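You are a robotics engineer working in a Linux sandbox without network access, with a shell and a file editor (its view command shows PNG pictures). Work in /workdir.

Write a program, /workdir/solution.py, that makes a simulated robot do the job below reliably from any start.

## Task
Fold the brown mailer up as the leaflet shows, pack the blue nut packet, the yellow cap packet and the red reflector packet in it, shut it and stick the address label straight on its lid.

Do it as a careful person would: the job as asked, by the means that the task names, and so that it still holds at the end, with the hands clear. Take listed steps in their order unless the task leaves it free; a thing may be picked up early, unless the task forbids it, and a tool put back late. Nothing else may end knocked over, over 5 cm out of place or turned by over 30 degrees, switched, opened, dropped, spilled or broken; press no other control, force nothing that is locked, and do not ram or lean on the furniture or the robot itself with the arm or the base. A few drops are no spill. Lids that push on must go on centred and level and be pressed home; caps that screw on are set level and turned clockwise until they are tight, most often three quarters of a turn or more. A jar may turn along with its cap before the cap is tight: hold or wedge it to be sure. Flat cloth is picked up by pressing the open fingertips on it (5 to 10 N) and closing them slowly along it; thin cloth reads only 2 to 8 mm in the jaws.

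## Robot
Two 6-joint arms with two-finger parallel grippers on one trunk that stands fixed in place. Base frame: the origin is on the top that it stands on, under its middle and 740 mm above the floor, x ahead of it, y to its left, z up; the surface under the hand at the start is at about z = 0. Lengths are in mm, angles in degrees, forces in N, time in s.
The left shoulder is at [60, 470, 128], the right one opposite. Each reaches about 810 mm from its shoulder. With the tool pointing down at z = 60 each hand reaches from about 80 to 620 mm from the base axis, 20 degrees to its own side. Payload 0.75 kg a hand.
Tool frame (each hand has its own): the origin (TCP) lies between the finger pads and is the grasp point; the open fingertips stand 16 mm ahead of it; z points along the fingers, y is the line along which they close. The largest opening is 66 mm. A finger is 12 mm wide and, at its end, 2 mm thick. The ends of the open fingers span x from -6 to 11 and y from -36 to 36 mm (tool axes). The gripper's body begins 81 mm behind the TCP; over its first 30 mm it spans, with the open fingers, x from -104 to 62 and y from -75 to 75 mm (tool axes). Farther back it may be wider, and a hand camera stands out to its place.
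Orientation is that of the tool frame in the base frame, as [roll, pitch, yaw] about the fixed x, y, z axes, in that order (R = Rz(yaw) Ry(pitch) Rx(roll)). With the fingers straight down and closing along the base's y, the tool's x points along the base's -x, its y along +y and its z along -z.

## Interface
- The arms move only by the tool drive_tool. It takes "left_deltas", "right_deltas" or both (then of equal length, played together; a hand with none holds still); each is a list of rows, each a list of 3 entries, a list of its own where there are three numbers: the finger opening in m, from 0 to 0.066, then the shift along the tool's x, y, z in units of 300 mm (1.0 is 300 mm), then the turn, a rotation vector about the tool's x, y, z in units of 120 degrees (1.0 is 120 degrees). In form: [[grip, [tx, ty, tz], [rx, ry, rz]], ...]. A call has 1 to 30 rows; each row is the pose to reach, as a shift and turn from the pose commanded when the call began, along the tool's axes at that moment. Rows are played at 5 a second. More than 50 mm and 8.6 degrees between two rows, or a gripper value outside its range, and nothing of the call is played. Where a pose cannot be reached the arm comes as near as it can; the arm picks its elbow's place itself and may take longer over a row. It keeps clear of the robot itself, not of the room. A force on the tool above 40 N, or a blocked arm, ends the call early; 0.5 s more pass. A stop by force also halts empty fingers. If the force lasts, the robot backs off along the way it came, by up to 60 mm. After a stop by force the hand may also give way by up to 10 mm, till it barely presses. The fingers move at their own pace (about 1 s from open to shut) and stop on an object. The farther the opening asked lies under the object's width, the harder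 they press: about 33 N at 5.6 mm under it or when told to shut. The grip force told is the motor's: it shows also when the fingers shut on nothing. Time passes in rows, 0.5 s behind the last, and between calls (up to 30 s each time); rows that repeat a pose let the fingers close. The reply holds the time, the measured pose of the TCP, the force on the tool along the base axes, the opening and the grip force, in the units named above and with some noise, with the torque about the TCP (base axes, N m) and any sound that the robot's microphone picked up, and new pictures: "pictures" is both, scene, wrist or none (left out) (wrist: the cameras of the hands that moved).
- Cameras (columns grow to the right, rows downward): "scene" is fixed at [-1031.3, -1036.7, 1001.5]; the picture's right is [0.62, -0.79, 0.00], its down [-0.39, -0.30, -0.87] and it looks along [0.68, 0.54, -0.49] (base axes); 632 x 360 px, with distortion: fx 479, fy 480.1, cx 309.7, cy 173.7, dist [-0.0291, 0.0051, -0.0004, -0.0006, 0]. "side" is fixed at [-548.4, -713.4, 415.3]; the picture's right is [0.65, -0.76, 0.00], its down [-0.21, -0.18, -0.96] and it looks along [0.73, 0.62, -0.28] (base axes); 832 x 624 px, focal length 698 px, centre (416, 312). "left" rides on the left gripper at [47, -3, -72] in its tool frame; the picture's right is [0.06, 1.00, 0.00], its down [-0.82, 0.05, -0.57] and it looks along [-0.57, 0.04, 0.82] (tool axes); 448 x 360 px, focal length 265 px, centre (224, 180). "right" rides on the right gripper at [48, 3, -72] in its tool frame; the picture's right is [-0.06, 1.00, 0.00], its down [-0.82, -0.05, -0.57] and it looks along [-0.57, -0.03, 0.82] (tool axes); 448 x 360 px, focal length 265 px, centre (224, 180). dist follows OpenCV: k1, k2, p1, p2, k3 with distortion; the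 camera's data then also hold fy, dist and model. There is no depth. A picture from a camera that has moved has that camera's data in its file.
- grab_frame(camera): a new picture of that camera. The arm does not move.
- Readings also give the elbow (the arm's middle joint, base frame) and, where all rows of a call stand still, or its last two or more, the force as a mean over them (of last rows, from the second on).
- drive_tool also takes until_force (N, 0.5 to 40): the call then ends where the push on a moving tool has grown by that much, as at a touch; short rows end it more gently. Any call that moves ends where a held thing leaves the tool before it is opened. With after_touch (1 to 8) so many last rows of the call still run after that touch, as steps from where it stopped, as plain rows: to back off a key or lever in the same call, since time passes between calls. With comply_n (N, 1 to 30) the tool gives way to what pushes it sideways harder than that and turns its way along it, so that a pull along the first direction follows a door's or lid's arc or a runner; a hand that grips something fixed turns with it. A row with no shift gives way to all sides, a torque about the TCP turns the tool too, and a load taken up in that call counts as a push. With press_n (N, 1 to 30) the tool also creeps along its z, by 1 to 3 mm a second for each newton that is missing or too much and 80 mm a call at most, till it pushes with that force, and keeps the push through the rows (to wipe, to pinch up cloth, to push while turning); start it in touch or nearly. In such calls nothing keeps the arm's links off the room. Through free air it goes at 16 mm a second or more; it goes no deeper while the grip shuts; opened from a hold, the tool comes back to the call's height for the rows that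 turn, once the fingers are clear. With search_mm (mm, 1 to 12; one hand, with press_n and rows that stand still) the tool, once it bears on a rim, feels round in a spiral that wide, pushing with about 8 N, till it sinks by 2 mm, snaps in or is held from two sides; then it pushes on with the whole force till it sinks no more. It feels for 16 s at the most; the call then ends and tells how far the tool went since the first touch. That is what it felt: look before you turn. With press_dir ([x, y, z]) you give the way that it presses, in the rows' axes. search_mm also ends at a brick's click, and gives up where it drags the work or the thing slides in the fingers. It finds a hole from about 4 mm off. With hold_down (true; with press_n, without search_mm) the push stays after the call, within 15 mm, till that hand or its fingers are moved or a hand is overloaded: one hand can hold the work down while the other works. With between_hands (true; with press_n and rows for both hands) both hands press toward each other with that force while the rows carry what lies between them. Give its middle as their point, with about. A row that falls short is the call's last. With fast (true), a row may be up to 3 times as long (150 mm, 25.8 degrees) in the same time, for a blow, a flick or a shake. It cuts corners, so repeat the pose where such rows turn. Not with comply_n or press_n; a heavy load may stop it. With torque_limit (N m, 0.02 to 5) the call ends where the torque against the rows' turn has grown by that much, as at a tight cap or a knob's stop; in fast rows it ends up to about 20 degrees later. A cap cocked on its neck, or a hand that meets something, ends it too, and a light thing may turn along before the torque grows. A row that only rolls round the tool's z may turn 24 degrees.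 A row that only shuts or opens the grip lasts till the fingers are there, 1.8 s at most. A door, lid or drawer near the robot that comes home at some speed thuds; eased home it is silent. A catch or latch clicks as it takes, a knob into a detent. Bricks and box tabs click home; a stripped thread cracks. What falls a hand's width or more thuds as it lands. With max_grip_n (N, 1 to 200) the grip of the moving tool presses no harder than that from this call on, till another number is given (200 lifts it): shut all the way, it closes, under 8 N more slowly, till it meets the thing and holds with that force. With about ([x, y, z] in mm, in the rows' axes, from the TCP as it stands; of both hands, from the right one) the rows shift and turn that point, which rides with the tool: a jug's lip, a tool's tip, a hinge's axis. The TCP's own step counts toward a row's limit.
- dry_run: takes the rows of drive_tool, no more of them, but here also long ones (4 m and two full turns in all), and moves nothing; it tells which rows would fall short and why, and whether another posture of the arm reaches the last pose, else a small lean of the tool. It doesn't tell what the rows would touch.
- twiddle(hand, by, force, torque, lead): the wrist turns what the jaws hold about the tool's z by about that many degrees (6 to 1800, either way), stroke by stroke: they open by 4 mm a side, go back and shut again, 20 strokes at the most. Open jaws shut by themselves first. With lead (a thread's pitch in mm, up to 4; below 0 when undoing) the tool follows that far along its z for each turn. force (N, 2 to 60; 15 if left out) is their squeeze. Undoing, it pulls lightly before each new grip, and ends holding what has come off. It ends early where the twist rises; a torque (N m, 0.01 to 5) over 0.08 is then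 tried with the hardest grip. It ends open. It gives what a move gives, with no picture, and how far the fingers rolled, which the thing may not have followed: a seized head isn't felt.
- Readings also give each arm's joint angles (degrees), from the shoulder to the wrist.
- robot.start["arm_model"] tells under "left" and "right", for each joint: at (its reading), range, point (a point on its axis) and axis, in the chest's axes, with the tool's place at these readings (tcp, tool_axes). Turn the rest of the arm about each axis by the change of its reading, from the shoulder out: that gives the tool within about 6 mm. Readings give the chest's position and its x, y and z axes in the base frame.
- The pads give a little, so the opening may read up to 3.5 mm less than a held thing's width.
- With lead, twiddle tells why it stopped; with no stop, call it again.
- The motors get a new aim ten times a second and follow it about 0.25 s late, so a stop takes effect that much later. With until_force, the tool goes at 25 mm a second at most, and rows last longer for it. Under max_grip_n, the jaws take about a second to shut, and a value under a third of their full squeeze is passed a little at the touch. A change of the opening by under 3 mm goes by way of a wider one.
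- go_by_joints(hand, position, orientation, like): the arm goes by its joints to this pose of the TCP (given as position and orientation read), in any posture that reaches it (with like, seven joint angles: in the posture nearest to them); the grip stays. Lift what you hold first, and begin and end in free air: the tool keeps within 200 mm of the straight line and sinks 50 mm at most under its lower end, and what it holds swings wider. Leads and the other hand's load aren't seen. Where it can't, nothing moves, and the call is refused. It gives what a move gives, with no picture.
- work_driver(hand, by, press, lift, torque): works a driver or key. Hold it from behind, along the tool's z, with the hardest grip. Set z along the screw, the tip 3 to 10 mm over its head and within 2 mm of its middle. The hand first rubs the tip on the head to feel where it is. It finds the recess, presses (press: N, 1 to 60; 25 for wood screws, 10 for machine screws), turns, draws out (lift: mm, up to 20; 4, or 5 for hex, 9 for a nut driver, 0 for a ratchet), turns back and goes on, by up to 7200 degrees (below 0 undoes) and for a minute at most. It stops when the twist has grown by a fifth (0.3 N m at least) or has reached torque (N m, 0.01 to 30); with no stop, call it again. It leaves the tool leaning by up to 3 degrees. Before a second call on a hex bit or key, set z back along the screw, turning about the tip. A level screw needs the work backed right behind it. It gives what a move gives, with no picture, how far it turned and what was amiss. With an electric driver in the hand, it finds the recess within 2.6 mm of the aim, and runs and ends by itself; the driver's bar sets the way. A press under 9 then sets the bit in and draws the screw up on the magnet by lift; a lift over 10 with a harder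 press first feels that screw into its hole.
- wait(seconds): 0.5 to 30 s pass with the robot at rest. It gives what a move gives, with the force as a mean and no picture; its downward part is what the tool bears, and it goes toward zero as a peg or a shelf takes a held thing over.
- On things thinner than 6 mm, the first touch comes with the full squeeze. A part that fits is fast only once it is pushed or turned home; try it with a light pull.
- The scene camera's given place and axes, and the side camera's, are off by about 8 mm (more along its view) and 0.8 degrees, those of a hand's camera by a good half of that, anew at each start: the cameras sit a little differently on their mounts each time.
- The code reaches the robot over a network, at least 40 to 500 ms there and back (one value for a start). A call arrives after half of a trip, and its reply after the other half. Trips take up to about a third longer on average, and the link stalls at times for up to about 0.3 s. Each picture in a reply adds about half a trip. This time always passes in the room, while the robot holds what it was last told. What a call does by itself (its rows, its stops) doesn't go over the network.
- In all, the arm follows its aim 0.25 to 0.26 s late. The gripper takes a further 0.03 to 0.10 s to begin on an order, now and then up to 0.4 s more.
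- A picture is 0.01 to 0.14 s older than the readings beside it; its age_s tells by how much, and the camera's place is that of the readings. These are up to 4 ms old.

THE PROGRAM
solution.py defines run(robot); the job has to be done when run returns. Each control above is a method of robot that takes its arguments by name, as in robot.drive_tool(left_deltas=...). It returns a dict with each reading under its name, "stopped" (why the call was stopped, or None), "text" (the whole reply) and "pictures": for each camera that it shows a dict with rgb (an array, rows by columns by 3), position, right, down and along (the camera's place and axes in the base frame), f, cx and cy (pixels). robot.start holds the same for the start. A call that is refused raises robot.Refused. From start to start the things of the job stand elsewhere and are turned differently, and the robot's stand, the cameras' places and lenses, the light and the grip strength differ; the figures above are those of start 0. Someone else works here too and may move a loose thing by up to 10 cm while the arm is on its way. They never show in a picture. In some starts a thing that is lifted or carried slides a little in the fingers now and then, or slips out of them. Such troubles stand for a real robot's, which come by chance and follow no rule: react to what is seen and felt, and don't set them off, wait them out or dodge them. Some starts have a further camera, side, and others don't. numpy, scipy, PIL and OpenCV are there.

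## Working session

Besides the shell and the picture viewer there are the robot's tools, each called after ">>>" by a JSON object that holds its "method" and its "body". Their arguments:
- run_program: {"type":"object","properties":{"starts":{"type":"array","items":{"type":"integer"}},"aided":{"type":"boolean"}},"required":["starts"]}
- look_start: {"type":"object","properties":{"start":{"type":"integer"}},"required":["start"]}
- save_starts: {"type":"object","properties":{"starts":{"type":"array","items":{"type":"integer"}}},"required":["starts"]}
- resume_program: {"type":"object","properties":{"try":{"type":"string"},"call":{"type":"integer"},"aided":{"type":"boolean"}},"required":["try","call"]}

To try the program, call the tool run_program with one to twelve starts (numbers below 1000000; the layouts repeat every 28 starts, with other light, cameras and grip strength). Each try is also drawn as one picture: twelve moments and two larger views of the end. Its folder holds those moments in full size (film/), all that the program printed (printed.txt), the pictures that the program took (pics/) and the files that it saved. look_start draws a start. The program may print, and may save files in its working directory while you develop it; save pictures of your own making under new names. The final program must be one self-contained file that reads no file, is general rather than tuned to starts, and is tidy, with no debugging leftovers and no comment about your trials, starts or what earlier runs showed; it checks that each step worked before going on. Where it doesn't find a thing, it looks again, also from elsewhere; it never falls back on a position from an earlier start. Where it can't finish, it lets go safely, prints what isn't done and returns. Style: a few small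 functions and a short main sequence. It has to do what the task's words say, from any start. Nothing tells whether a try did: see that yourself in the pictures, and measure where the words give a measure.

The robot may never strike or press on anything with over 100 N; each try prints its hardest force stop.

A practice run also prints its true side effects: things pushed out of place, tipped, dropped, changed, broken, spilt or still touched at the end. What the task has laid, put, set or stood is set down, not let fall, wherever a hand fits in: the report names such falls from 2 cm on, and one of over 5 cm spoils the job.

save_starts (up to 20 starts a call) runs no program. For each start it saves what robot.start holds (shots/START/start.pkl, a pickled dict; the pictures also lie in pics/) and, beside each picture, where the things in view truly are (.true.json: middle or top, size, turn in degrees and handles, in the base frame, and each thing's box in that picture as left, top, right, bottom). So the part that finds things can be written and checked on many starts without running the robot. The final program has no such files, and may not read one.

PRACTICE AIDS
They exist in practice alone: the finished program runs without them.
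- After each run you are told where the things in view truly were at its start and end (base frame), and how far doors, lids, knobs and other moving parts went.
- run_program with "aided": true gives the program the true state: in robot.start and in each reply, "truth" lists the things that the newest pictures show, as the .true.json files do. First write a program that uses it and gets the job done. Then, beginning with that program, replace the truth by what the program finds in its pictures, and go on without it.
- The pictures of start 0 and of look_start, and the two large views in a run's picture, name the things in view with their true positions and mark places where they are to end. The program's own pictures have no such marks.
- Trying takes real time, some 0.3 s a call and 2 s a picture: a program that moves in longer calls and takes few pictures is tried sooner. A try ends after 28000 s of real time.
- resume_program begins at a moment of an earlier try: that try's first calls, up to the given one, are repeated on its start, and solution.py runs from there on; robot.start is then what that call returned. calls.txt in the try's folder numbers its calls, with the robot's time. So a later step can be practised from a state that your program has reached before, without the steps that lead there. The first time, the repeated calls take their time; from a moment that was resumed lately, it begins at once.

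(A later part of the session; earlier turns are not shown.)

```bash
cd /workdir/dev; ls old; grep -n "def " old/ops.py; sed -n '/def right_roll/,/^def left_ears/p' old/ops.py | head -120
```

```text
bot0.py
bundle.py
e1.py
e10.py
e2.py
e3.py
e4.py
e5.py
e6.py
e7.py
e8.py
e9.py
fing.py
flat.py
kin0.py
lib0.py
ops.py
rect.py
rect2.py
11:    def __init__(self):
14:    def frame(self, panel, **angles):
18:def hand(point, heading, tilt, finger=0., roll=0):
23:def back(T, mm):
27:def above(T, z):
31:def rest(angle):
35:def steps(a, b, step):
39:def on_flap(angle, r, off=0.):
45:def swing(arm, A, B):
54:def aloft(arm, T, z):
62:def travel(rig, arm, *path, over=120., grip=None, **options):
68:def bear(rig, arm, want, tries=3):
75:def hold_down(rig, arm, T, newtons=22, over=120.):
82:def let_up(rig, arm, mm=40):
86:def try_prise(rig, arm, crease, length, s, top):
88:    def span(tilt, gap, z=2.5):
111:def prise(rig, box, arm, crease, length, s, top=45):
120:def grasp_pose(point, inward, s):
125:def front_wall(rig, box):
130:    def at(a):
147:def back_wall(rig, box):
158:    def at(a, lid=12):
171:def aimed(tip, axis, bracket, finger=0.):
180:def park(rig, arm):
185:def grab_box(rig, box, arm, angle=80):
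195:def slide_box(rig, box, arm, pose):
210:def stroke_pose(box, flap, stroke, angle, off=3.):
222:def fold_flap(rig, box, arm, flap):
224:        def at(angle, off=3.):
238:def roll_pose(box, s, angle):
246:def roll_hand(box, s, tip, tilt, finger, roll=0):
252:def release(rig, arm, mm=50, gap=30):
256:def grab_back(rig, box, arm):
265:def raise_side(rig, box, arm, holder, s):
268:    def tilted(share):
272:    def at(angle, tilt=35., finger=33.):
286:def roll_over(rig, box, arm, s):
287:    def at(angle, tilt=35., finger=33.):
293:    def pinch(tilt, gap):
302:def seat(rig, box, arm, s):
317:def right_ears(rig, box):
327:def right_roll(rig, box):
344:def grab_side(rig, box, arm, s, x=-15, lean=0.):
352:def left_ears(rig, box):
364:def left_roll(rig, box):
371:def left_roll2(rig, box):
378:def pack(rig, box):
403:def bend_wing(rig, box, arm, s):
406:    def at(angle):
421:def wings(rig, box):
430:def wings2(rig, box):
440:def tuck(rig, box):
444:    def at(lid, angle):
459:def shut(rig, box):
467:    def astride(tip, finger, gap):
471:    def way(a):
490:def label_hand(frame, pitch, x=-26., z=0.):
496:def tell_label(rig, tag, arm):
502:def take_label(rig, box):
517:def lay_label(rig, box):
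522:    def held(pitch, x, z):
529:    def thumb(x, y, z=0):
def right_roll(rig, box):
    L, R = rig.left, rig.right
    release(rig, L)
    look(rig, box)
    grab_back(rig, box, L)
    raise_side(rig, box, R, L, -1)
    rig.go(L, box.pose @ turn('y', -19, (56.5, 0, 1.5)) @ box.held, degrees=3); show(rig, 'upright', L)
    look(rig, box)
    roll_over(rig, box, R, -1)
    release(rig, L, 80)
    look(rig, box)
    grab_box(rig, box, L)
    rig.go(L, (L.goal, -6 * UP), box.pose @ turn('y', 11, (-56.5, 0, 1.5)) @ box.held, degrees=2)
    seat(rig, box, R, -1)
    box.angles.update(back=86, front=90)


def grab_side(rig, box, arm, s, x=-15, lean=0.):
    T = box.pose @ aimed((x, s * 94.6, 32 + 25 * lean), (-lean, 0, 1), (-1, 0, 0))
    travel(rig, arm, back(T, 50), grip=34, over=130)
    rig.go(arm, T, mm=12)
    rig.go(arm, *[T] * 5, grip=0); show(rig, 'grab', arm)
    box.held = inv(box.pose) @ T


def left_ears(rig, box):
```

```bash
cd /workdir; for s in 5 0; do echo == $s; sed -n '/== right wall/,$p' runs/052_start$s/log.txt | cut -c1-220 | head -48; done
```

```text
== 5
== right wall 138
139 travel:797<approach<pinch t=343 box=[211 172 -1]t0 L[81 153 75] e[-3 0 0] F[1 1 2] g=55.7 
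140 LOOK approach:856<pinch<grab_back lr ok 557/0.92 557/0.92 0.7s err=[3.8 0.8 1.2] Lfrontear=-13(-9)
141 pinch:870<grab_back<right_wall t=347 box=[211 172 -1]t0 L[74 77 45] e[-1 -1 -0] F[0 0 1] g=55.7 
142 pinch:871<grab_back<right_wall t=350 box=[208 171 1]t0 L[78 75 45] e[-2 -2 0] F[-2 2 9] g=2.2 back=65
143 raise_side:1132<right_wall t=353 box=[214 210 0]t9 L[74 81 66] e[1 -1 -1] F[-2 -1 -0] g=1.9 back=68 Louter=2
144 travel:797<raise_side<right_wall t=357 box=[214 210 0]t9 R[-13 -210 61] e[1 -2 3] F[1 0 2] g=65.6 
145 raise_side:1134<right_wall t=359 box=[212 176 0]t9 L[75 81 64] e[0 -1 -3] F[2 1 -2] g=1.9 R[-11 -176 57] e[0 -2 -1] F[0 0 0] g=65.6 
146 raise_side:1136<right_wall t=362 box=[210 174 -1]t6 L[76 75 47] e[0 -1 1] F[0 2 4] g=1.9 R[-6 -157 76] e[1 1 -0] F[-1 -3 -2] g=65.9 back=74 Rinner=7 Router=26 Rtop=8
147 raise_side:1137<right_wall t=363 box=[210 174 -1]t6 L[76 75 46] e[0 -1 1] F[1 0 16] g=1.9 
148 raise_side:1139<right_wall t=366 box=[210 173 -1]t1 R[-8 -73 122] e[0 0 -1] F[-1 -5 -0] g=65.9 back=69 Rfrontear=88 Router=84
149 stand_up:1194<right_wall t=369 box=[211 173 0]t0 L[56 75 49] e[2 -1 2] F[5 -1 7] g=2.2 back=92 lid=0 Rtop=6 Rwing=-6
150 roll_over:1150<right_wall t=373 box=[211 173 0]t0 R[-10 -34 112] e[2 0 1] F[-1 -7 2] g=65.9 lid=-2 Rfrontear=90 Rinner=38 Rtop=19 Rwing=-4
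151 roll_over:1151<right_wall t=376 box=[211 173 0]t0 R[-10 -58 91] e[1 2 1] F[1 4 2] g=0.0 Rbackear=90 Router=90
152 roll_over:1152<right_wall t=379 box=[211 174 0]t0 R[-11 -91 79] e[0 2 0] F[1 5 1] g=65.6 Rinner=40
153 roll_over:1153<right_wall t=384 box=[210 174 0]t0 R[-11 -108 36] e[-2 3 -0] F[2 9 0] g=65.9 Rinner=128
154 roll_over:1154<right_wall t=386 box=[210 172 1]t0 R[-13 -89 37] e[-1 1 5] F[-3 -12 6] g=20.5 Rinner=134
155 roll_over:1155<right_wall t=388 box=[210 172 1]t0 R[-13 -89 37] e[-1 2 5] F[0 -2 2] g=19.8 Rtop=21
156 work_in:1163<right_wall t=389 box=[210 172 1]t0 R[-12 -88 39] e[-1 0 6] F[-1 -4 8] g=17.6 o90.4 t21.5 i132.9 tab(69.5,12.3) f83.1 b91.6 
157 work_in:1163<right_wall t=391 box=[211 172 1]t0 R[-13 -89 41] e[-1 1 6] F[0 -3 7] g=16.3 o90.4 t21.5 i133.1 tab(69.7,12.2) f83.1 b91.6 
158 work_in:1163<right_wall t=393 box=[211 173 1]t0 R[-14 -91 39] e[-1 1 6] F[-3 -12 7] g=15.4 o90.4 t27.7 i131.2 tab(73.2,10.2) f83.1 b91.6 
159 work_in:1163<right_wall t=395 box=[211 173 1]t0 R[-14 -91 38] e[-1 1 6] F[-2 -11 4] g=14.7 o90.4 t32.6 i129.7 tab(76.1,8.7) f83.1 b91.6 
160 work_in:1163<right_wall t=396 box=[211 173 1]t0 R[-13 -91 39] e[-1 1 5] F[0 1 6] g=14.4 o90.4 t32.8 i129.4 tab(75.9,8.8) f83.1 b91.6 
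161 work_in:1163<right_wall t=398 box=[211 173 1]t0 R[-13 -91 40] e[-1 1 5] F[-1 0 6] g=13.8 o90.4 t33.0 i129.5 tab(76.2,8.6) f83.1 b91.6 
162 work_in:1163<right_wall t=400 box=[211 173 1]t0 R[-14 -92 39] e[-1 1 5] F[-2 -9 7] g=12.8 o90.4 t38.3 i127.8 tab(79.4,7.3) f83.1 b91.6 
163 work_in:1163<right_wall t=402 box=[211 173 1]t0 R[-14 -92 38] e[-1 1 5] F[-3 -12 5] g=12.2 o90.4 t43.6 i126.0 tab(82.5,6.1) f83.1 b91.6 
164 work_in:1171<right_wall t=403 box=[211 173 1]t0 R[-14 -93 38] e[-1 1 5] F[-3 -10 11] g=11.8 o90.4 t44.1 i125.9 tab(82.9,6.0) f83.1 b91.6 
165 release:822<right_wall t=406 box=[211 173 1]t0 L[54 147 77] e[2 -2 -2] F[-1 0 -2] g=30.4 Rinner=124 Rtop=50
166 travel:797<pinch<grab_front t=410 box=[212 175 0]t0 L[-60 83 77] e[0 -2 1] F[0 1 2] g=36.5 Louter=0 Rinner=120 Rtop=59 Rwing=-2
167 pinch:870<grab_front<right_wall t=412 box=[212 175 0]t0 L[-57 70 34] e[-1 1 0] F[0 1 2] g=36.5 
168 pinch:871<grab_front<right_wall t=414 box=[212 175 0]t0 L[-58 71 32] e[-1 1 -2] F[0 3 5] g=1.9 
169 stand_up:1194<right_wall t=416 box=[214 175 -1]t0 L[-58 71 32] e[-2 2 -2] F[-5 5 4] g=2.9 front=85
170 work_in:1163<right_wall t=417 box=[214 175 -1]t0 R[-12 -94 35] e[0 4 2] F[3 10 5] g=9.0 o90.4 t60.3 i119.2 tab(91.6,3.7) f85.2 b91.6 
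171 work_in:1163<right_wall t=420 box=[214 174 -1]t0 R[-13 -92 36] e[0 4 2] F[2 10 3] g=11.8 o90.4 t51.8 i122.6 tab(86.8,4.8) f86.4 b91.6 
172 work_in:1163<right_wall t=422 box=[214 173 -2]t0 R[-12 -93 34] e[-2 1 1] F[-2 -7 6] g=9.0 o90.5 t56.4 i121.4 tab(90.1,4.1) f86.8 b91.6 
173 work_in:1163<right_wall t=423 box=[214 173 -2]t0 R[-12 -94 34] e[-2 2 1] F[-2 -8 5] g=8.6 o90.4 t59.5 i120.0 tab(91.7,3.8) f86.9 b91.6 
174 work_in:1169<right_wall t=425 box=[214 173 -1]t0 R[-14 -94 32] e[-2 2 -1] F[0 3 17] g=8.6 o90.4 t60.5 i119.1 tab(91.7,3.7) f87.1 b91.6 
175 work_in:1170<right_wall t=427 box=[214 173 -1]t0 R[-14 -94 24] e[-2 2 -4] F[0 3 19] g=9.0 o90.4 t61.2 i118.4 tab(91.7,3.6) f87.7 b91.6 
176 work_in:1169<right_wall t=428 box=[213 174 -1]t0 R[-13 -95 22] e[-2 2 -7] F[0 0 -1] g=8.6 o90.4 t61.8 i117.8 tab(91.7,3.5) f90.9 b91.6 
177 work_in:1170<right_wall t=430 box=[212 173 -1]t0 R[-13 -94 20] e[-3 2 -4] F[1 3 16] g=9.0 o90.4 t61.5 i118.1 tab(91.7,3.6) f91.1 b91.6 
178 work_in:1169<right_wall t=431 box=[212 173 -1]t0 R[-13 -94 19] e[-3 2 -6] F[0 -1 -2] g=9.0 o90.4 t61.4 i118.2 tab(91.7,3.6) f91.3 b91.6 
179 work_in:1170<right_wall t=433 box=[212 173 -1]t0 R[-13 -94 16] e[-3 2 -5] F[2 4 8] g=9.0 o90.4 t61.3 i118.4 tab(91.8,3.6) f91.4 b91.6 
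180 work_in:1169<right_wall t=434 box=[213 173 -1]t1 R[-12 -93 19] e[-1 2 -2] F[1 5 2] g=9.0 o90.4 t60.7 i118.8 tab(91.6,3.6) f91.4 b91.6 
181 work_in:1170<right_wall t=436 box=[213 174 -1]t0 R[-13 -95 15] e[-2 2 -2] F[1 3 8] g=9.0 o90.4 t60.7 i118.8 tab(91.6,3.6) f91.5 b91.6 
182 work_in:1169<right_wall t=437 box=[212 173 -1]t0 R[-12 -94 16] e[-2 2 -1] F[0 2 -0] g=9.0 o90.4 t60.7 i118.8 tab(91.6,3.6) f91.5 b91.6 
183 work_in:1170<right_wall t=439 box=[212 174 -1]t0 R[-12 -94 13] e[-2 2 0] F[0 2 4] g=9.3 o90.4 t60.7 i118.8 tab(91.6,3.6) f91.5 b91.6 
184 work_in:1171<right_wall t=441 box=[212 174 -1]t0 R[-12 -94 13] e[-2 2 -0] F[0 -1 0] g=8.6 o90.4 t60.7 i118.9 tab(91.7,3.6) f91.5 b91.6 
185 release:822<right_wall t=443 box=[212 174 -1]t0 L[-50 96 108] e[2 -1 -1] F[0 0 -0] g=29.8 
== 0
== right wall 136
137 travel:797<approach<pinch t=343 box=[208 175 -1]t0 L[85 149 71] e[0 1 -3] F[0 0 1] g=55.7 
138 LOOK approach:856<pinch<grab_back lr ok 560/0.96 0.3s err=[3.5 -2.2 0.5] 
139 pinch:870<grab_back<right_wall t=347 box=[208 175 -1]t0 L[73 73 44] e[-3 -2 -1] F[1 1 1] g=55.7 
140 pinch:871<grab_back<right_wall t=350 box=[204 173 1]t0 L[78 72 45] e[-4 -2 -1] F[-1 1 9] g=2.2 back=65
141 raise_side:1132<right_wall t=353 box=[209 212 0]t9 L[75 78 66] e[-1 -1 -1] F[-3 0 -0] g=1.9 back=68 Louter=2
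142 travel:797<raise_side<right_wall t=357 box=[209 212 0]t9 R[-13 -209 61] e[1 1 3] F[0 0 1] g=66.0 
143 raise_side:1134<right_wall t=359 box=[208 178 0]t9 L[75 78 66] e[-1 -1 -1] F[1 0 1] g=1.9 R[-13 -175 59] e[0 1 1] F[-1 0 1] g=66.0 
144 raise_side:1136<right_wall t=362 box=[204 176 -1]t6 L[76 72 46] e[-3 -1 1] F[0 1 3] g=1.9 R[-7 -159 77] e[-1 0 -0] F[0 -4 -1] g=66.0 back=74 Rinner=7 Router=25 Rtop=8
145 raise_side:1137<right_wall t=363 box=[204 176 -1]t6 L[76 72 46] e[-3 -1 0] F[1 0 12] g=1.9 
146 raise_side:1139<right_wall t=366 box=[205 176 0]t2 R[-10 -76 122] e[-1 -1 -1] F[-1 -4 -1] g=66.0 back=69 Router=84
147 stand_up:1194<right_wall t=369 box=[205 175 0]t0 L[57 72 49] e[-1 -2 2] F[4 -2 8] g=2.2 back=92 lid=0 Rinner=5 Rtop=6 Rwing=-6
148 roll_over:1150<right_wall t=373 box=[205 176 0]t0 R[-8 -38 112] e[0 0 1] F[-1 -7 1] g=66.0 lid=-2 Rfrontear=91 Rinner=34 Rtop=22 Rwing=-4
149 roll_over:1151<right_wall t=375 box=[205 176 0]t0 R[-9 -61 91] e[0 2 1] F[1 5 2] g=0.0 Rbackear=90 Rinner=36 Router=90
150 roll_over:1152<right_wall t=379 box=[205 176 0]t0 R[-10 -92 79] e[-1 2 -0] F[1 6 1] g=66.0 
151 roll_over:1153<right_wall t=384 box=[205 176 0]t0 R[-12 -108 37] e[-2 4 1] F[2 11 2] g=66.0 Rfrontear=89 Rinner=123
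152 roll_over:1154<right_wall t=386 box=[204 173 1]t0 R[-12 -90 40] e[-2 0 8] F[-2 -12 8] g=21.1 Rinner=126 Rtop=25
153 roll_over:1155<right_wall t=388 box=[204 174 1]t0 R[-12 -91 40] e[-2 1 8] F[0 2 7] g=21.1 
154 work_in:1163<right_wall t=390 box=[204 174 1]t0 R[-12 -91 42] e[-2 -1 8] F[-1 -4 9] g=18.7 o90.4 t25.2 i125.2 tab(65.4,14.1) f77.3 b91.6 
155 work_in:1163<right_wall t=392 box=[204 174 1]t0 R[-11 -92 43] e[-2 -1 8] F[-1 -2 7] g=17.3 o90.4 t25.0 i125.7 tab(65.7,13.9) f77.3 b91.6 
156 work_in:1163<right_wall t=394 box=[205 174 1]t0 R[-12 -92 42] e[-2 0 8] F[-3 -11 7] g=16.3 o90.4 t30.7 i124.9 tab(69.7,11.3) f77.3 b91.6 
157 work_in:1163<right_wall t=395 box=[205 175 1]t0 R[-12 -93 41] e[-1 0 8] F[-2 -11 7] g=15.8 o90.4 t34.2 i124.5 tab(72.3,9.9) f77.3 b91.6 
158 work_in:1163<right_wall t=397 box=[205 175 1]t0 R[-13 -93 42] e[-2 0 8] F[0 0 7] g=15.4 o90.4 t33.9 i124.3 tab(71.9,10.1) f77.3 b91.6 
159 work_in:1163<right_wall t=399 box=[205 175 1]t0 R[-12 -94 43] e[-2 0 8] F[-1 -3 3] g=14.6 o90.4 t33.7 i124.7 tab(72.1,10.0) f77.3 b91.6 
160 work_in:1163<right_wall t=402 box=[205 175 1]t0 R[-13 -94 41] e[-2 0 8] F[-4 -11 8] g=13.4 o90.4 t39.2 i123.8 tab(76.1,8.1) f77.3 b91.6 
161 work_in:1163<right_wall t=403 box=[205 175 1]t0 R[-12 -94 41] e[-2 0 8] F[-2 -12 8] g=13.2 o90.4 t42.5 i123.4 tab(78.8,7.0) f77.3 b91.6 
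162 work_in:1171<right_wall t=404 box=[205 175 1]t0 R[-12 -94 41] e[-1 0 8] F[-1 -8 12] g=13.0 o90.4 t42.8 i123.5 tab(79.2,6.9) f77.3 b91.6 
163 release:822<right_wall t=407 box=[205 177 1]t0 L[55 142 78] e[-2 -2 -1] F[0 0 -2] g=30.2 Louter=0 Rtop=50 Rwing=-1
164 travel:797<pinch<grab_front t=412 box=[205 177 1]t0 L[-64 83 76] e[-2 -2 1] F[1 0 2] g=36.2 back=90 front=81 Rinner=121 Rtop=57
165 pinch:870<grab_front<right_wall t=414 box=[206 177 1]t0 L[-56 69 34] e[0 -1 1] F[-1 -1 2] g=36.2 Rtop=59
166 pinch:871<grab_front<right_wall t=416 box=[207 178 0]t0 L[-58 68 32] e[-1 0 -1] F[-1 1 6] g=1.9 
167 stand_up:1194<right_wall t=418 box=[211 177 -2]t0 L[-60 67 32] e[-3 1 -2] F[-4 5 4] g=3.6 front=84 Rinner=119 Rtop=61
168 work_in:1163<right_wall t=420 box=[210 177 -2]t0 R[-11 -96 38] e[0 3 4] F[2 12 5] g=8.9 o90.4 t60.5 i119.1 tab(91.7,3.7) f86.1 b90.2 
169 work_in:1163<right_wall t=422 box=[210 176 -1]t0 R[-13 -94 38] e[0 4 4] F[2 9 4] g=11.8 o90.4 t51.2 i122.9 tab(86.6,4.8) f87.0 b90.2 
170 work_in:1163<right_wall t=424 box=[210 176 -2]t0 R[-11 -96 37] e[-1 1 3] F[-1 -7 7] g=9.1 o90.4 t57.0 i121.1 tab(90.4,4.0) f87.3 b90.2 
171 work_in:1163<right_wall t=426 box=[210 176 -2]t0 R[-11 -97 36] e[0 2 3] F[-2 -6 6] g=8.4 o90.4 t59.9 i119.7 tab(91.8,3.7) f87.5 b90.2 
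172 work_in:1169<right_wall t=428 box=[210 176 -2]t0 R[-11 -97 36] e[0 1 3] F[0 0 18] g=8.6 o90.4 t60.7 i118.8 tab(91.6,3.6) f87.7 b90.2 
173 work_in:1170<right_wall t=429 box=[210 176 -2]t0 R[-11 -97 31] e[0 1 2] F[0 2 21] g=8.9 o90.4 t62.5 i117.2 tab(91.7,3.5) f90.4 b90.2 
174 work_in:1169<right_wall t=431 box=[209 176 -1]t0 R[-12 -96 28] e[-1 2 -1] F[0 3 7] g=8.6 o90.4 t62.4 i117.3 tab(91.7,3.5) f91.5 b90.2 
175 work_in:1170<right_wall t=432 box=[209 176 -1]t0 R[-12 -96 26] e[-1 2 2] F[1 2 16] g=9.1 o90.4 t62.4 i117.3 tab(91.7,3.5) f91.5 b90.2 
176 work_in:1169<right_wall t=434 box=[209 176 -1]t0 R[-13 -97 24] e[-1 2 -1] F[2 1 -0] g=8.9 o90.4 t61.9 i117.7 tab(91.7,3.5) f91.5 b90.2 
177 work_in:1170<right_wall t=435 box=[209 176 -1]t0 R[-12 -96 22] e[-1 2 1] F[0 2 11] g=8.9 o90.4 t61.5 i118.1 tab(91.7,3.6) f91.5 b90.2 
178 work_in:1169<right_wall t=437 box=[209 176 -1]t0 R[-12 -96 20] e[-1 2 -1] F[1 1 -0] g=8.9 o90.4 t61.5 i118.2 tab(91.8,3.6) f91.5 b90.2 
179 work_in:1170<right_wall t=438 box=[209 176 -1]t0 R[-12 -96 18] e[-1 2 1] F[2 4 9] g=9.1 o90.4 t61.4 i118.2 tab(91.7,3.6) f91.5 b90.2 
180 work_in:1169<right_wall t=440 box=[208 176 -1]t0 R[-12 -97 18] e[-2 1 1] F[1 6 6] g=8.9 o90.4 t61.4 i118.2 tab(91.7,3.6) f91.5 b90.2 
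181 work_in:1170<right_wall t=442 box=[208 176 -1]t0 R[-12 -96 13] e[-2 2 0] F[0 -1 4] g=9.6 o90.4 t61.2 i118.4 tab(91.7,3.6) f91.5 b90.2 
182 work_in:1171<right_wall t=443 box=[208 176 -1]t0 R[-13 -96 13] e[-2 2 -0] F[1 3 2] g=8.6 o90.4 t61.2 i118.4 tab(91.7,3.6) f91.5 b90.2 
183 release:822<right_wall t=446 box=[208 176 -1]t0 L[-49 94 110] e[1 -1 1] F[0 -1 -2] g=30.0 back=88 Rinner=119
```

```bash
cd /workdir; for r in 029 030 031 032 033 034 037 039; do d=$(ls -d runs/${r}_*|head -1); echo == $d; grep -iE "top" $d/printed.txt | cut -c1-230 | head -9; done
```

```text
== runs/029_start0
tilted t=187.7 box=218,210,1,t10 L tip=[-64 86 57] err=[-1 0 1] F=[ 1 -3 -1] g=1.9 front=75 Lfrontear=-2 Linner=2 Louter=2 Ltop=2 Rbackear=81
lowered t=200.0 box=221,173,2,t0 R tip=[ -10 -160  75] err=[-0 -2 -2] F=[-1 -4 -1] g=66.0 L tip=[-64 81 37] err=[-1 -2 1] F=[ 2 -2 10] g=1.9 front=80 Rfrontear=84 Rinner=7 Router=28 Rtop=8
roll 120 t=207.1 box=221,174,3,t0 R tip=[-10 -56 122] err=[1 0 1] F=[-1 -5 -0] g=66.0 lid=2 Rbackear=96 Rfrontear=104 Rinner=9 Router=93 Rtop=10
roll 150 t=209.3 box=221,174,3,t0 R tip=[-10 -40 113] err=[1 1 4] F=[-1 -4 3] g=66.0 Rbackear=100 Rfrontear=108 Rinner=13 Rtop=32
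shut t=212.6 box=221,174,3,t0 R tip=[-10 -64 90] err=[1 2 3] F=[2 4 2] g=0.0 back=66 Rbackear=98 Rfrontear=99 Rtop=39
opened t=216.1 box=221,174,3,t0 R tip=[-11 -96 78] err=[1 1 0] F=[3 6 1] g=66.0 Rfrontear=93 Rinner=11 Router=91 Rtop=43
roll 180 t=218.3 box=221,174,3,t0 R tip=[-11 -89 67] err=[1 0 5] F=[-2 -6 3] g=65.8 Rbackear=103 Rfrontear=98 Rinner=15 Rtop=60
roll 205 t=220.4 box=221,174,3,t0 R tip=[-11 -90 54] err=[1 2 5] F=[-1 -5 4] g=65.8 Rfrontear=103 Rinner=58 Rtop=46
roll 225 t=222.3 box=221,174,3,t0 R tip=[-11 -94 48] err=[ 1 5 10] F=[3 7 7] g=66.0 Rbackear=97 Rfrontear=99 Rinner=82 Rtop=38
== runs/030_start0
lowered t=212.5 box=221,172,1,t0 R tip=[  1 -158  76] err=[ 0 1 -1] F=[-1 -3 -1] g=66.0 L tip=[-59 81 37] err=[ 1 -2 1] F=[0 2 7] g=1.9 front=88 Rinner=7 Router=30 Rtop=8 Rwing=1
roll 120 t=219.1 box=221,172,1,t0 R tip=[ 2 -56 120] err=[ 1 -1 0] F=[-1 -6 -1] g=66.0 Rbackear=91 Rinner=11 Router=90 Rtop=13
roll 150 t=221.4 box=222,172,2,t0 R tip=[ 1 -40 109] err=[ 2 -1 1] F=[-1 -6 2] g=66.0 Rbackear=94 Rinner=13 Rtop=41
shut t=224.7 box=222,172,2,t0 R tip=[ 1 -63 89] err=[2 2 2] F=[2 5 3] g=0.0 back=72 Rbackear=92 Rinner=11 Rtop=46
opened t=228.2 box=222,172,2,t0 R tip=[ -0 -95 78] err=[2 1 1] F=[3 5 2] g=65.8 Rbackear=90 Router=88 Rtop=48
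roll 180 t=230.5 box=222,172,2,t0 R tip=[ 0 -87 66] err=[1 1 4] F=[-2 -4 2] g=65.8 Rbackear=99 Rinner=19 Router=90 Rtop=61
roll 205 t=232.6 box=222,172,2,t0 R tip=[ -0 -89 53] err=[1 2 5] F=[-2 -6 3] g=65.8 Rinner=51 Rtop=55
roll 225 t=234.4 box=222,172,2,t0 R tip=[ -0 -95 44] err=[1 3 5] F=[2 8 6] g=65.8 Rbackear=93 Rinner=80 Rtop=46
closing t=237.0 box=217,168,-1,t0 R tip=[ 2 -87 40] err=[-6 5 13] F=[ -4 -10 16] g=26.4 Rbackear=89 Rinner=106 Rtop=35
== runs/031_start0
lowered t=216.9 box=215,170,2,t1 R tip=[ -9 -157  75] err=[-2 -1 -2] F=[-0 -3 -1] g=66.0 L tip=[56 76 74] err=[ 2 -0 2] F=[ 3 -1 10] g=1.9 back=89 lid=7 Rinner=7 Router=28 Rtop=8
roll 90 t=221.3 box=216,180,0,t7 R tip=[ 5 -98 112] err=[ 10 -13 -10] F=[ -4 -24  1] g=66.0 lid=10 Rbackear=89 Rfrontear=87 Rinner=-11 Router=79 Rtop=-9 Rwing=-10
roll 120 t=223.5 box=216,175,1,t0 R tip=[ -6 -61 118] err=[ 1 -2 -2] F=[-1 -7 -0] g=66.0 lid=6 Rfrontear=90 Rinner=8 Router=90 Rtop=11 Rwing=-1
roll 150 t=225.8 box=216,175,1,t0 R tip=[ -6 -44 109] err=[ 2 -0 0] F=[-2 -6 2] g=65.8 Rfrontear=92 Rinner=13 Rtop=38 tuck=20
shut t=229.0 box=216,175,1,t0 R tip=[ -6 -67 89] err=[1 1 1] F=[2 4 1] g=0.0 Rfrontear=90 Rinner=11 Rtop=42
opened t=232.5 box=216,175,1,t0 R tip=[ -6 -99 77] err=[ 0 1 -1] F=[2 5 2] g=66.0 Rtop=45
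roll 180 t=234.8 box=216,175,1,t0 R tip=[ -6 -93 67] err=[ 1 -1 5] F=[-2 -8 4] g=66.0 Rfrontear=94 Rinner=14 Rtop=63 Rwing=-3
roll 205 t=236.9 box=217,175,2,t0 R tip=[ -8 -92 60] err=[ 1 2 11] F=[-4 -9 8] g=66.0 lid=3 Rfrontear=96 Rinner=23 Rtop=71 Rwing=-5
closing t=241.4 box=217,171,3,t0 R tip=[-12 -94 33] err=[-1 1 6] F=[-1 -6 12] g=12.0 Rfrontear=90 Rinner=106 Rtop=67
== runs/032_start0
lowered t=215.0 box=215,172,1,t5 R tip=[ -5 -160  74] err=[-1 -2 -3] F=[-1 -4 -1] g=66.0 L tip=[81 75 69] err=[ 2 0 -0] F=[ 3 0 12] g=1.9 back=73 lid=5 Rinner=7 Router=25 Rtop=8
roll 120 t=221.6 box=216,171,2,t1 R tip=[ -9 -55 120] err=[-1 -1 -1] F=[-2 -6 0] g=66.0 Rbackear=98 Rfrontear=106 Rinner=9 Router=93 Rtop=11
roll 150 t=223.9 box=216,172,2,t0 R tip=[-10 -39 110] err=[-2 0 1] F=[-2 -4 1] g=66.0 front=78 Rbackear=106 Rfrontear=124 Rinner=13 Router=96 Rtop=32
shut t=227.1 box=215,172,2,t0 R tip=[ -9 -63 89] err=[-2 2 2] F=[2 4 2] g=0.0 front=74 Rbackear=103 Rfrontear=105 Router=94 Rtop=36
opened t=230.6 box=215,172,2,t0 R tip=[ -8 -95 77] err=[-1 1 -0] F=[2 5 3] g=66.0 Rfrontear=101 Rinner=11 Rtop=40
upright t=232.9 box=215,172,2,t0 L tip=[60 74 73] err=[3 0 1] F=[ 4 -1 8] g=1.9 back=86 lid=8 Rfrontear=96 Router=91 Rtop=44
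roll 180 t=235.2 box=215,172,2,t0 R tip=[ -7 -90 64] err=[-0 -1 2] F=[-2 -5 2] g=66.0 Rbackear=91 Rfrontear=99 Rinner=18 Rtop=63
roll 205 t=237.3 box=215,172,2,t0 R tip=[ -7 -90 52] err=[-0 1 4] F=[-1 -8 2] g=65.8 Rinner=50 Rtop=58
roll 225 t=239.2 box=215,172,2,t0 R tip=[ -7 -97 43] err=[-0 2 4] F=[1 7 5] g=66.0 Rfrontear=94 Rinner=77 Rtop=51
== runs/033_start0
lowered t=213.8 box=217,170,1,t4 R tip=[ -12 -157  74] err=[-1 -1 -3] F=[-2 -4 -0] g=66.0 L tip=[71 77 45] err=[ 0 -0 -1] F=[ 1 0 10] g=1.9 back=75 Rinner=7 Router=27 Rtop=8
upright t=220.6 box=217,170,2,t0 L tip=[57 76 48] err=[ 0 -0 -0] F=[ 2 -1 4] g=1.9 back=90 Rinner=5 Rtop=6
roll 120 t=222.9 box=217,170,2,t0 R tip=[-15 -55 119] err=[-1 -1 -2] F=[-2 -6 2] g=66.0 Rfrontear=90 Rinner=12 Router=90 Rtop=16
roll 150 t=225.2 box=217,170,1,t0 R tip=[-13 -38 110] err=[-0 0 1] F=[-1 -5 1] g=66.0 Rfrontear=92 Rtop=44 tuck=20
shut t=228.4 box=217,170,1,t0 R tip=[-13 -62 88] err=[-0 1 1] F=[1 5 1] g=0.0 Rbackear=90 Rfrontear=89 Rtop=48
opened t=232.0 box=217,170,1,t0 R tip=[-13 -93 76] err=[-1 1 -1] F=[2 6 2] g=66.0 Rinner=10 Router=88 Rtop=51
roll 180 t=234.2 box=217,170,1,t0 R tip=[-13 -87 64] err=[-1 0 2] F=[-1 -6 2] g=66.0 Rfrontear=95 Rinner=17 Router=90 Rtop=65
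roll 205 t=236.3 box=217,171,1,t0 R tip=[-13 -89 50] err=[-1 1 2] F=[-2 -5 2] g=66.0 front=80 Rinner=36 Rtop=73
closing t=240.8 box=217,170,2,t0 R tip=[-17 -93 31] err=[-0 0 3] F=[ -2 -10  9] g=13.9 Rfrontear=90 Rinner=103 Rtop=68
== runs/034_start0
press t=262.8 box=218,173,1,t0 R tip=[-16 -95 31] err=[0 1 3] F=[ 0 -0 22] g=8.4 back=86 front=91 Lfrontear=-2 Rbackear=90 Rfrontear=90 Rinner=113 Router=90 Rtop=67
press t=269.8 box=218,172,1,t0 R tip=[-16 -96 24] err=[-0 -0 -4] F=[ 0 2 22] g=8.9 Rinner=111 Rtop=69
rocked t=272.4 box=218,172,1,t0 R tip=[-17 -96 20] err=[-1 -0 -8] F=[ 3 11 15] g=8.6 Rinner=109 Rtop=71
== runs/037_start0
grab t=307.4 box=220,171,0,t0 R tip=[-16 -96 30] err=[ 0 0 -0] F=[-0 -4 3] g=8.4 back=84 front=91 Lfrontear=-2 lid=2 Rinner=98 Router=90 Rtop=83 tuck=20
over t=381.5 box=239,56,8,t0 L tip=[-14 39 108] err=[ 0 1 -0] F=[0 3 2] g=66.0 Linner=12 Louter=90 Ltop=43
roll 205 t=390.9 box=239,56,8,t0 L tip=[-14 86 50] err=[ 0 -3 2] F=[-1 2 2] g=65.8 Ltop=92
roll 225 t=392.8 box=239,56,8,t0 L tip=[-15 94 39] err=[-0 -3 1] F=[ 1 -4 3] g=66.0 Linner=33 Ltop=94
squeezed t=396.8 box=239,56,8,t0 L tip=[-15 91 33] err=[-1 -4 5] F=[-1 2 18] g=17.3 Ltop=92
released t=410.7 box=236,58,8,t1 L tip=[-11 93 79] err=[ 0 -1 1] F=[ 1 -0 -2] g=24.5 Lbackear=87 Linner=43 Louter=59 Ltop=57
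pressed t=415.3 box=236,58,8,t0 L tip=[-12 83 63] err=[-0 -3 0] F=[ 2 -4 20] g=0.0 Lbackear=91 Linner=59 Louter=52 Ltop=60
up t=418.0 box=236,58,8,t0 L tip=[-13 85 100] err=[-1 -2 -3] F=[ 1 -0 -2] g=0.0 Lbackear=87 Linner=42 Ltop=54
== runs/039_start0
tilted t=363.8 box=241,55,8,t12 R tip=[ -15 -100  31] err=[1 1 0] F=[2 3 0] g=8.4 back=85 front=91 Lbackear=87 Lfrontear=87 Rinner=98 Router=90 Rtop=83
over t=381.5 box=240,57,8,t1 L tip=[-14 34 112] err=[ 1 -0 2] F=[0 3 2] g=66.0 Linner=11 Louter=90 Ltop=44
roll t=392.6 box=240,56,8,t0 L tip=[-17 107 37] err=[-2 -4 0] F=[ 2 -6 -1] g=66.0 Linner=61 Louter=88 Ltop=84
closing t=394.7 box=240,56,8,t0 L tip=[-17 91 35] err=[-2 -1 3] F=[-3 8 8] g=18.2 Linner=76 Louter=90 Ltop=87
squeezed t=396.4 box=240,56,8,t0 L tip=[-17 91 35] err=[-2 -2 2] F=[0 0 9] g=17.3 Lbackear=92 Lfrontear=95 Linner=82 Ltop=83
tilted t=397.9 box=240,56,8,t0 L tip=[-16 92 35] err=[-2 0 1] F=[-1 1 5] g=12.7 Lbackear=90 Lfrontear=90 Linner=100 Ltop=72
tilted t=399.9 box=240,56,8,t0 L tip=[-17 93 35] err=[-2 -1 1] F=[ 1 -3 4] g=10.3 Linner=111 Ltop=69
tilted t=401.8 box=240,56,8,t0 L tip=[-17 92 36] err=[-1 -4 1] F=[ 2 -6 2] g=13.4 Linner=116 Ltop=57
level t=403.9 box=240,56,8,t0 L tip=[-17 94 34] err=[-2 0 1] F=[-3 7 4] g=8.9 Linner=101 Ltop=80
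```

```bash
cd /workdir; for r in 050_start11 050_start12 050_start18 051_start11 051_start12 051_start18 051_start20 051_start3 051_start9 052_start12 052_start13 052_start25; do echo == $r; sed -n '/== right wall/,$p' runs/$r/log.txt | grep -E "stand_up|roll_over|raise_side" | sed -e 's/ t=.*g=[0-9.]*//' -e 's/<right_wall//' | tr '\n' '|' | cut -c1-600; echo; done
```

```text
== 050_start11

== 050_start12
209 raise_side:1034 back=69 Louter=2|210 travel:700<raise_side |211 raise_side:1036 |212 raise_side:1038 back=76 Rinner=7 Router=25 Rtop=8|213 raise_side:1039 |214 raise_side:1041 back=71 Rfrontear=88 Router=84|216 roll_over:1052 Rfrontear=93 Rinner=12 Rtop=41|217 roll_over:1053 Rbackear=90 Router=90|218 roll_over:1054 Rinner=10 Rtop=46|219 roll_over:1055 Rfrontear=89 Rinner=92 Router=88 Rtop=52|220 roll_over:1056 Rfrontear=92 Rinner=105 Router=90 Rtop=47|221 roll_over:1057 Rinner=108 Rtop=45|246 raise_side:1034 |247 travel:700<raise_side Louter=2|248 raise_side:1036 |249 raise_side:1038 back=

== 050_start18

== 051_start11

== 051_start12
200 raise_side:1132 back=68 Louter=2|201 travel:781<raise_side |202 raise_side:1134 |203 raise_side:1136 back=75 Rinner=7 Router=24 Rtop=8|204 raise_side:1137 |205 raise_side:1139 back=70 Rfrontear=88 Router=83|206 stand_up:1191-5|207 roll_over:1150-3|208 roll_over:1151 Rbackear=90 Rinner=15 Router=90 Rtop=39|209 roll_over:1152 Rtop=41|210 roll_over:1153-1|211 roll_over:1154 Rinner=77 Router=90|212 roll_over:1155 Rinner=83|224 stand_up:1191 front=90|237 stand_up:1191 back=90 Rinner=116 Rtop=64|261 raise_side:1132 |262 travel:781<raise_side |263 raise_side:1134 back=70 Louter=2|264 raise_side:1

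== 051_start18

== 051_start20

== 051_start3

== 051_start9

== 052_start12
154 raise_side:1132 back=68 Louter=2|155 travel:797<raise_side |156 raise_side:1134 |157 raise_side:1136 back=74 Rinner=7 Router=24 Rtop=8|158 raise_side:1137 |159 raise_side:1139 back=68 Router=84|160 stand_up:1194 back=91 lid=2 Rinner=5 Rtop=6|161 roll_over:1150 Rfrontear=93 Rinner=14 Rtop=39|162 roll_over:1151 Rbackear=90 Rinner=11 Router=90 Rtop=42|163 roll_over:1152-2|164 roll_over:1153 Rfrontear=89 Rinner=80 Router=88 Rtop=59|165 roll_over:1154|166 roll_over:1155-1|190 stand_up:1194 front=84|210 stand_up:1194 |

== 052_start13
153 raise_side:1132 Louter=2|154 travel:797<raise_side |155 raise_side:1134 |156 raise_side:1136 back=71 Rinner=7 Router=25 Rtop=8|157 raise_side:1137 |158 raise_side:1139 back=67 Rfrontear=88 Router=84|159 stand_up:1194-6|160 roll_over:1150-3|161 roll_over:1151 Rbackear=90 Router=90|162 roll_over:1152 Rinner=30|163 roll_over:1153 Rinner=118 Rtop=33|164 roll_over:1154-5|165 roll_over:1155 Rtop=39|185 stand_up:1194 front=84|205 stand_up:1194 |

== 052_start25
150 raise_side:1132 back=69 Louter=2|151 travel:797<raise_side |152 raise_side:1134 |153 raise_side:1136 back=74 Rinner=7 Router=25 Rtop=8|154 raise_side:1137 |155 raise_side:1139 back=69 Rfrontear=87 Router=83|156 stand_up:1194-5|157 roll_over:1150 lid=-2 Rfrontear=91 Rinner=40 Rtop=15|158 roll_over:1151 Rbackear=90 Router=90|159 roll_over:1152 Rinner=42|160 roll_over:1153 Rfrontear=89 Rinner=122 Rtop=13|161 roll_over:1154 Rinner=126 Rtop=17|162 roll_over:1155 |176 stand_up:1194 Rtop=54|196 stand_up:1194 back=83|
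```

```bash
cd /workdir; for s in 13 25 12 5 0; do echo == $s; grep -E "^cal|LOOK" runs/052_start$s/log.txt | sed -e 's/<[a-z_<]*//' -e 's/ [0-9.]*s err/ err/' | cut -c1-110 | head -24 | awk 'NR==1 || NR%2==0'; done
```

```text
== 13
cal [1.5 -0.2 -0.3 -3.9 -1.5 -2.8] [2.6 1.5 -0.0 0.1 -0.1] [-0.5 -0.3 0.1 0.9 -3.8 1.0] [-2.2 -1.3 -0.6 -0.0 0
45 LOOK drag:989 lr ok 238/0.94 err=[13.4 -0.1 -0.6] 
59 LOOK approach:856 lr ok 291/0.94 err=[13.2 0.4 0.1] 
87 LOOK inspect:847 lr ok 496/0.94 err=[13.1 0.0 -0.1] 
101 LOOK prise:955 lr ok 317/0.96 err=[13.5 1.2 0.2] 
121 LOOK approach:856 lr ok 255/0.90 255/0.90 err=[10.7 3.0 -0.2] tuck=24(19)
143 LOOK inspect:847 r ok 260/0.87 260/0.87 err=[15.1 -0.3 0.2] 
150 LOOK approach:856 lr ok 539/0.94 err=[14.4 -2.0 0.5] 
== 25
cal [0.1 -0.1 0.1 -2.2 -3.6 1.5] [-1.1 0.3 -0.3 -0.1 -0.0] [-0.5 -0.0 -0.0 -0.5 0.2 1.2] [1.0 -0.4 0.1 0.1 0.1
44 LOOK drag:989 lr ok 214/0.99 err=[9.7 -2.8 -0.2] 
57 LOOK approach:856 lr ok 266/0.98 err=[10.3 -1.6 -0.9] 
84 LOOK inspect:847 lr ok 439/0.94 err=[10.3 -0.8 -0.7] front=80(76) Lfrontear=-4(-0) Rfrontear=-7(-3)
99 LOOK prise:955 lr ok 287/0.99 err=[9.9 0.0 -0.6] front=80(76) Lfrontear=-5(-0) Rfrontear=-7(-3)
118 LOOK approach:856 lr ok 232/0.83 232/0.83 err=[9.8 -0.4 -0.4] Lfrontear=-4(-0) Lbackear=-4(1) Rfrontear=-6
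140 LOOK inspect:847 r ok 306/0.92 306/0.92 err=[10.2 -3.2 -0.1] Lfrontear=-4(-0)
147 LOOK approach:856 lr ok 519/0.95 err=[9.0 -3.2 -0.7] 
== 12
cal [-0.5 -0.2 -0.3 2.0 -0.8 1.3] [-2.6 -0.8 -0.9 0.0 -0.0] [-0.3 0.3 0.1 0.2 0.9 -2.8] [2.3 0.7 -0.3 0.0 -0.3
47 LOOK drag:989 lr ok 242/0.98 err=[3.1 0.5 0.0] 
61 LOOK approach:856 lr ok 286/0.99 err=[2.9 2.2 0.1] 
86 LOOK inspect:847 lr ok 471/0.94 err=[3.7 2.1 -0.1] front=80(77) Lfrontear=3(10) Rfrontear=-7(-4)
102 LOOK prise:955 lr ok 312/0.96 err=[3.6 1.9 0.3] Lfrontear=4(10)
122 LOOK approach:856 lr ok 251/0.91 251/0.91 err=[0.7 3.4 0.0] front=81(76) Lfrontear=4(10)
144 LOOK inspect:847 r ok 308/0.94 err=[3.2 0.9 -0.5] Lfrontear=5(10) Rfrontear=84(88)
151 LOOK approach:856 lr ok 521/0.95 err=[2.8 1.0 0.6] Lfrontear=6(10)
241 LOOK inspect:847 lr BAD 13/0.01 46/0.06 19/0.03 81/0.13 err=[5.8 166.0 79.6] front=84(76) back=84(71) Lfro
== 5
cal [-0.3 -0.1 0.3 3.0 -0.2 -0.9] [-0.4 -1.1 -0.5 0.1 -0.3] [0.7 0.4 -0.1 -1.7 -1.9 -2.7] [-1.8 1.1 -0.5 -0.1 
46 LOOK drag:989 lr ok 243/0.99 err=[4.3 1.0 0.7] 
63 LOOK prise:955 lr ok 391/0.94 err=[3.0 0.7 0.6] 
78 LOOK approach:856 lr ok 311/0.99 err=[4.4 1.1 0.8] Lfrontear=-12(-9)
109 LOOK inspect:847 lr ok 306/0.91 313/0.92 err=[3.1 1.1 0.3] front=86(83) Lfrontear=-13(-9)
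118 LOOK inspect:847 r ok 224/0.86 224/0.86 err=[6.1 1.3 0.8] 
138 LOOK inspect:847 lr ok 628/0.94 err=[3.6 1.9 1.0] Lfrontear=-12(-9)
215 LOOK inspect:847 lr BAD 32/0.05 47/0.07 42/0.06 190/0.35 err=[-146.2 122.8 -43.8] back=84(91) Lfrontear=-1
225 LOOK inspect:847 lr BAD 34/0.05 57/0.08 55/0.07 178/0.32 err=[-146.2 122.8 -43.8] back=84(70) Lfrontear=-1
== 0
cal [0.4 -0.5 0.2 -1.0 -0.1 0.7] [2.0 -0.3 -0.0 -0.1 0.1] [0.2 0.1 -0.4 -1.7 0.4 -2.2] [-1.5 0.6 -0.9 0.1 0.2]
45 LOOK drag:989 lr ok 213/1.00 err=[3.6 -1.3 -0.1] 
61 LOOK prise:955 lr ok 379/1.00 err=[3.0 -1.4 -0.7] 
74 LOOK approach:856 lr ok 301/1.00 err=[3.6 -0.1 -0.2] Lfrontear=-5(-2)
107 LOOK inspect:847 lr ok 310/0.95 err=[3.1 -0.7 0.3] front=81(77) Lfrontear=-5(-2)
116 LOOK inspect:847 r ok 231/0.84 231/0.84 err=[5.5 -0.9 0.2] 
136 LOOK inspect:847 lr ok 623/0.96 err=[3.5 -1.6 0.4] 
214 LOOK inspect:847 lr ok 372/0.64 375/0.65 616/0.93 err=[4.9 -1.3 0.2] tuck=13(20) Lfrontear=-5(-1) Lbackear
```

```bash
cd /workdir; for s in 13 25 12 5 0; do echo == $s; grep -E "pinch:87[01]" runs/052_start$s/log.txt | cut -c1-150 | sed -e 's/<right_wall//' -e 's/ t=[0-9]*//' | head -8 | cut -c5-130; done; grep -h "^cal" runs/05[01]*/log.txt runs/049*/log.txt runs/048*/log.txt | sed 's/.*\[/[/' | tr '\n' ' '
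```

```text
== 13
inch:870<front_wall box=[78 213 4]t0 L[-81 43 28] e[0 0 -1] F[-2 -2 -2] g=44.1 
inch:871<front_wall box=[82 213 4]t1 L[-84 43 28] e[1 0 -0] F[-2 -2 0] g=2.7 front=32
pinch:870<back_wall box=[34 213 6]t0 L[254 -10 21] e[0 0 -3] F[3 -3 -2] g=51.9 
pinch:871<back_wall box=[35 213 6]t0 L[249 -11 21] e[-3 -1 -3] F[1 0 0] g=2.1 tuck=50
pinch:870<grab_front<ears box=[32 212 7]t0 L[-48 74 36] e[1 0 2] F[-1 1 2] g=36.0 
pinch:871<grab_front<ears box=[34 213 7]t0 L[-49 73 35] e[2 0 2] F[1 3 9] g=1.8 front=83
pinch:870<grab_back box=[196 174 0]t0 L[84 74 46] e[-2 -1 1] F[1 0 2] g=55.8 
pinch:871<grab_back box=[193 173 1]t0 L[87 73 45] e[-3 -1 0] F[-2 1 6] g=2.1 back=66
== 25
inch:870<front_wall box=[81 220 1]t0 L[-83 44 28] e[0 1 -0] F[-2 -1 -2] g=44.5 
inch:871<front_wall box=[85 219 1]t1 L[-86 44 28] e[1 0 -0] F[-1 -3 0] g=2.6 front=31
pinch:870<back_wall box=[37 214 7]t0 L[252 -15 24] e[3 0 -0] F[4 -3 -2] g=52.0 
pinch:871<back_wall box=[37 214 7]t0 L[250 -16 25] e[0 -1 1] F[-1 1 -0] g=2.4 tuck=50
pinch:870<grab_front<ears box=[37 214 7]t0 L[-51 72 34] e[1 1 0] F[0 0 2] g=36.0 
pinch:871<grab_front<ears box=[39 214 7]t0 L[-52 72 33] e[2 1 -0] F[1 3 10] g=1.9 front=78
pinch:870<grab_back box=[206 177 0]t0 L[82 70 44] e[0 -2 -1] F[1 0 1] g=55.9 
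pinch:871<grab_back box=[205 175 0]t0 L[82 71 45] e[-1 -3 -1] F[-2 2 9] g=2.0 back=66
== 12
inch:870<front_wall box=[86 222 -2]t0 L[-90 47 28] e[0 0 -0] F[-2 -1 -2] g=43.9 
inch:871<front_wall box=[91 221 -2]t2 L[-94 47 28] e[1 0 -0] F[-3 -2 -0] g=3.1 front=29
pinch:870<back_wall box=[43 210 6]t0 L[245 -5 22] e[1 1 -2] F[4 -2 -1] g=51.7 
pinch:871<back_wall box=[44 210 6]t0 L[241 -7 22] e[-2 -1 -2] F[2 -2 -0] g=3.1 lid=2 tuck=46
pinch:870<grab_front<ears box=[40 209 7]t0 L[-60 77 35] e[1 2 1] F[0 0 1] g=35.9 
pinch:871<grab_front<ears box=[42 209 7]t0 L[-61 77 34] e[2 2 0] F[0 1 4] g=2.1 front=79
pinch:870<grab_back box=[210 173 -1]t0 L[74 78 46] e[-1 0 1] F[1 0 1] g=55.9 
pinch:871<grab_back box=[207 172 1]t0 L[79 76 46] e[-1 -1 1] F[0 2 5] g=2.6 back=65
== 5
inch:870<front_wall box=[85 208 0]t0 L[-91 44 29] e[0 -1 1] F[-2 -1 -2] g=44.5 
inch:871<front_wall box=[89 208 0]t1 L[-94 43 29] e[1 -2 1] F[-2 -1 0] g=2.6 front=32
inch:870<back_wall box=[44 213 5]t0 L[245 -5 22] e[0 -1 -2] F[4 -2 -1] g=52.2 
inch:871<back_wall box=[44 213 5]t0 L[242 -6 22] e[-3 -1 -2] F[1 -2 -0] g=2.2 tuck=51
pinch:870<grab_front<ears box=[43 212 6]t0 L[-56 73 35] e[1 0 2] F[0 -1 2] g=35.8 
pinch:871<grab_front<ears box=[45 212 5]t0 L[-58 72 35] e[2 0 1] F[1 2 6] g=1.9 front=85
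pinch:870<grab_back box=[211 172 -1]t0 L[74 77 45] e[-1 -1 -0] F[0 0 1] g=55.7 
pinch:871<grab_back box=[208 171 1]t0 L[78 75 45] e[-2 -2 0] F[-2 2 9] g=2.2 back=65
== 0
inch:870<front_wall box=[92 210 4]t0 L[-90 44 28] e[0 0 -0] F[-3 -1 -2] g=43.9 
inch:871<front_wall box=[96 210 3]t1 L[-94 43 29] e[1 0 1] F[-2 -3 0] g=2.4 front=32
inch:870<back_wall box=[41 214 6]t0 L[244 -10 22] e[0 1 -2] F[4 -2 -1] g=52.1 
inch:871<back_wall box=[41 214 6]t0 L[241 -10 22] e[-3 0 -2] F[1 -1 -1] g=2.2 tuck=50
pinch:870<grab_front<ears box=[40 214 6]t0 L[-61 73 33] e[0 0 -0] F[0 0 1] g=36.0 
pinch:871<grab_front<ears box=[42 214 6]t0 L[-61 72 33] e[1 -1 -0] F[2 2 10] g=1.9 front=79
pinch:870<grab_back box=[208 175 -1]t0 L[73 73 44] e[-3 -2 -1] F[1 1 1] g=55.7 
pinch:871<grab_back box=[204 173 1]t0 L[78 72 45] e[-4 -2 -1] F[-1 1 9] g=2.2 back=65
[4.2 2.7 0.2] [2.9 1.7 -0.3] [-1.2 -0.1 0.5] [4.7 2.7 0.2] [2.6 1.6 -0.3] [-1.2 -0.4 0.5] [0.2 2.1 0.1] [-0.0 1.4 0.1] [5.4 -1.1 -0.8] [-3.5 1.8 0.5] [-1.1 0.8 0.3] [8.1 1.2 -0.6] [4.1 2.1 -0.4] [-3.4 0.4 0.8] [5.5 0.9 0.9] [8.2 1.0 -0.5] [0.7 1.4 0.0] [5.1 0.8 0.9] [2.1 -1.2 -0.0] 
```

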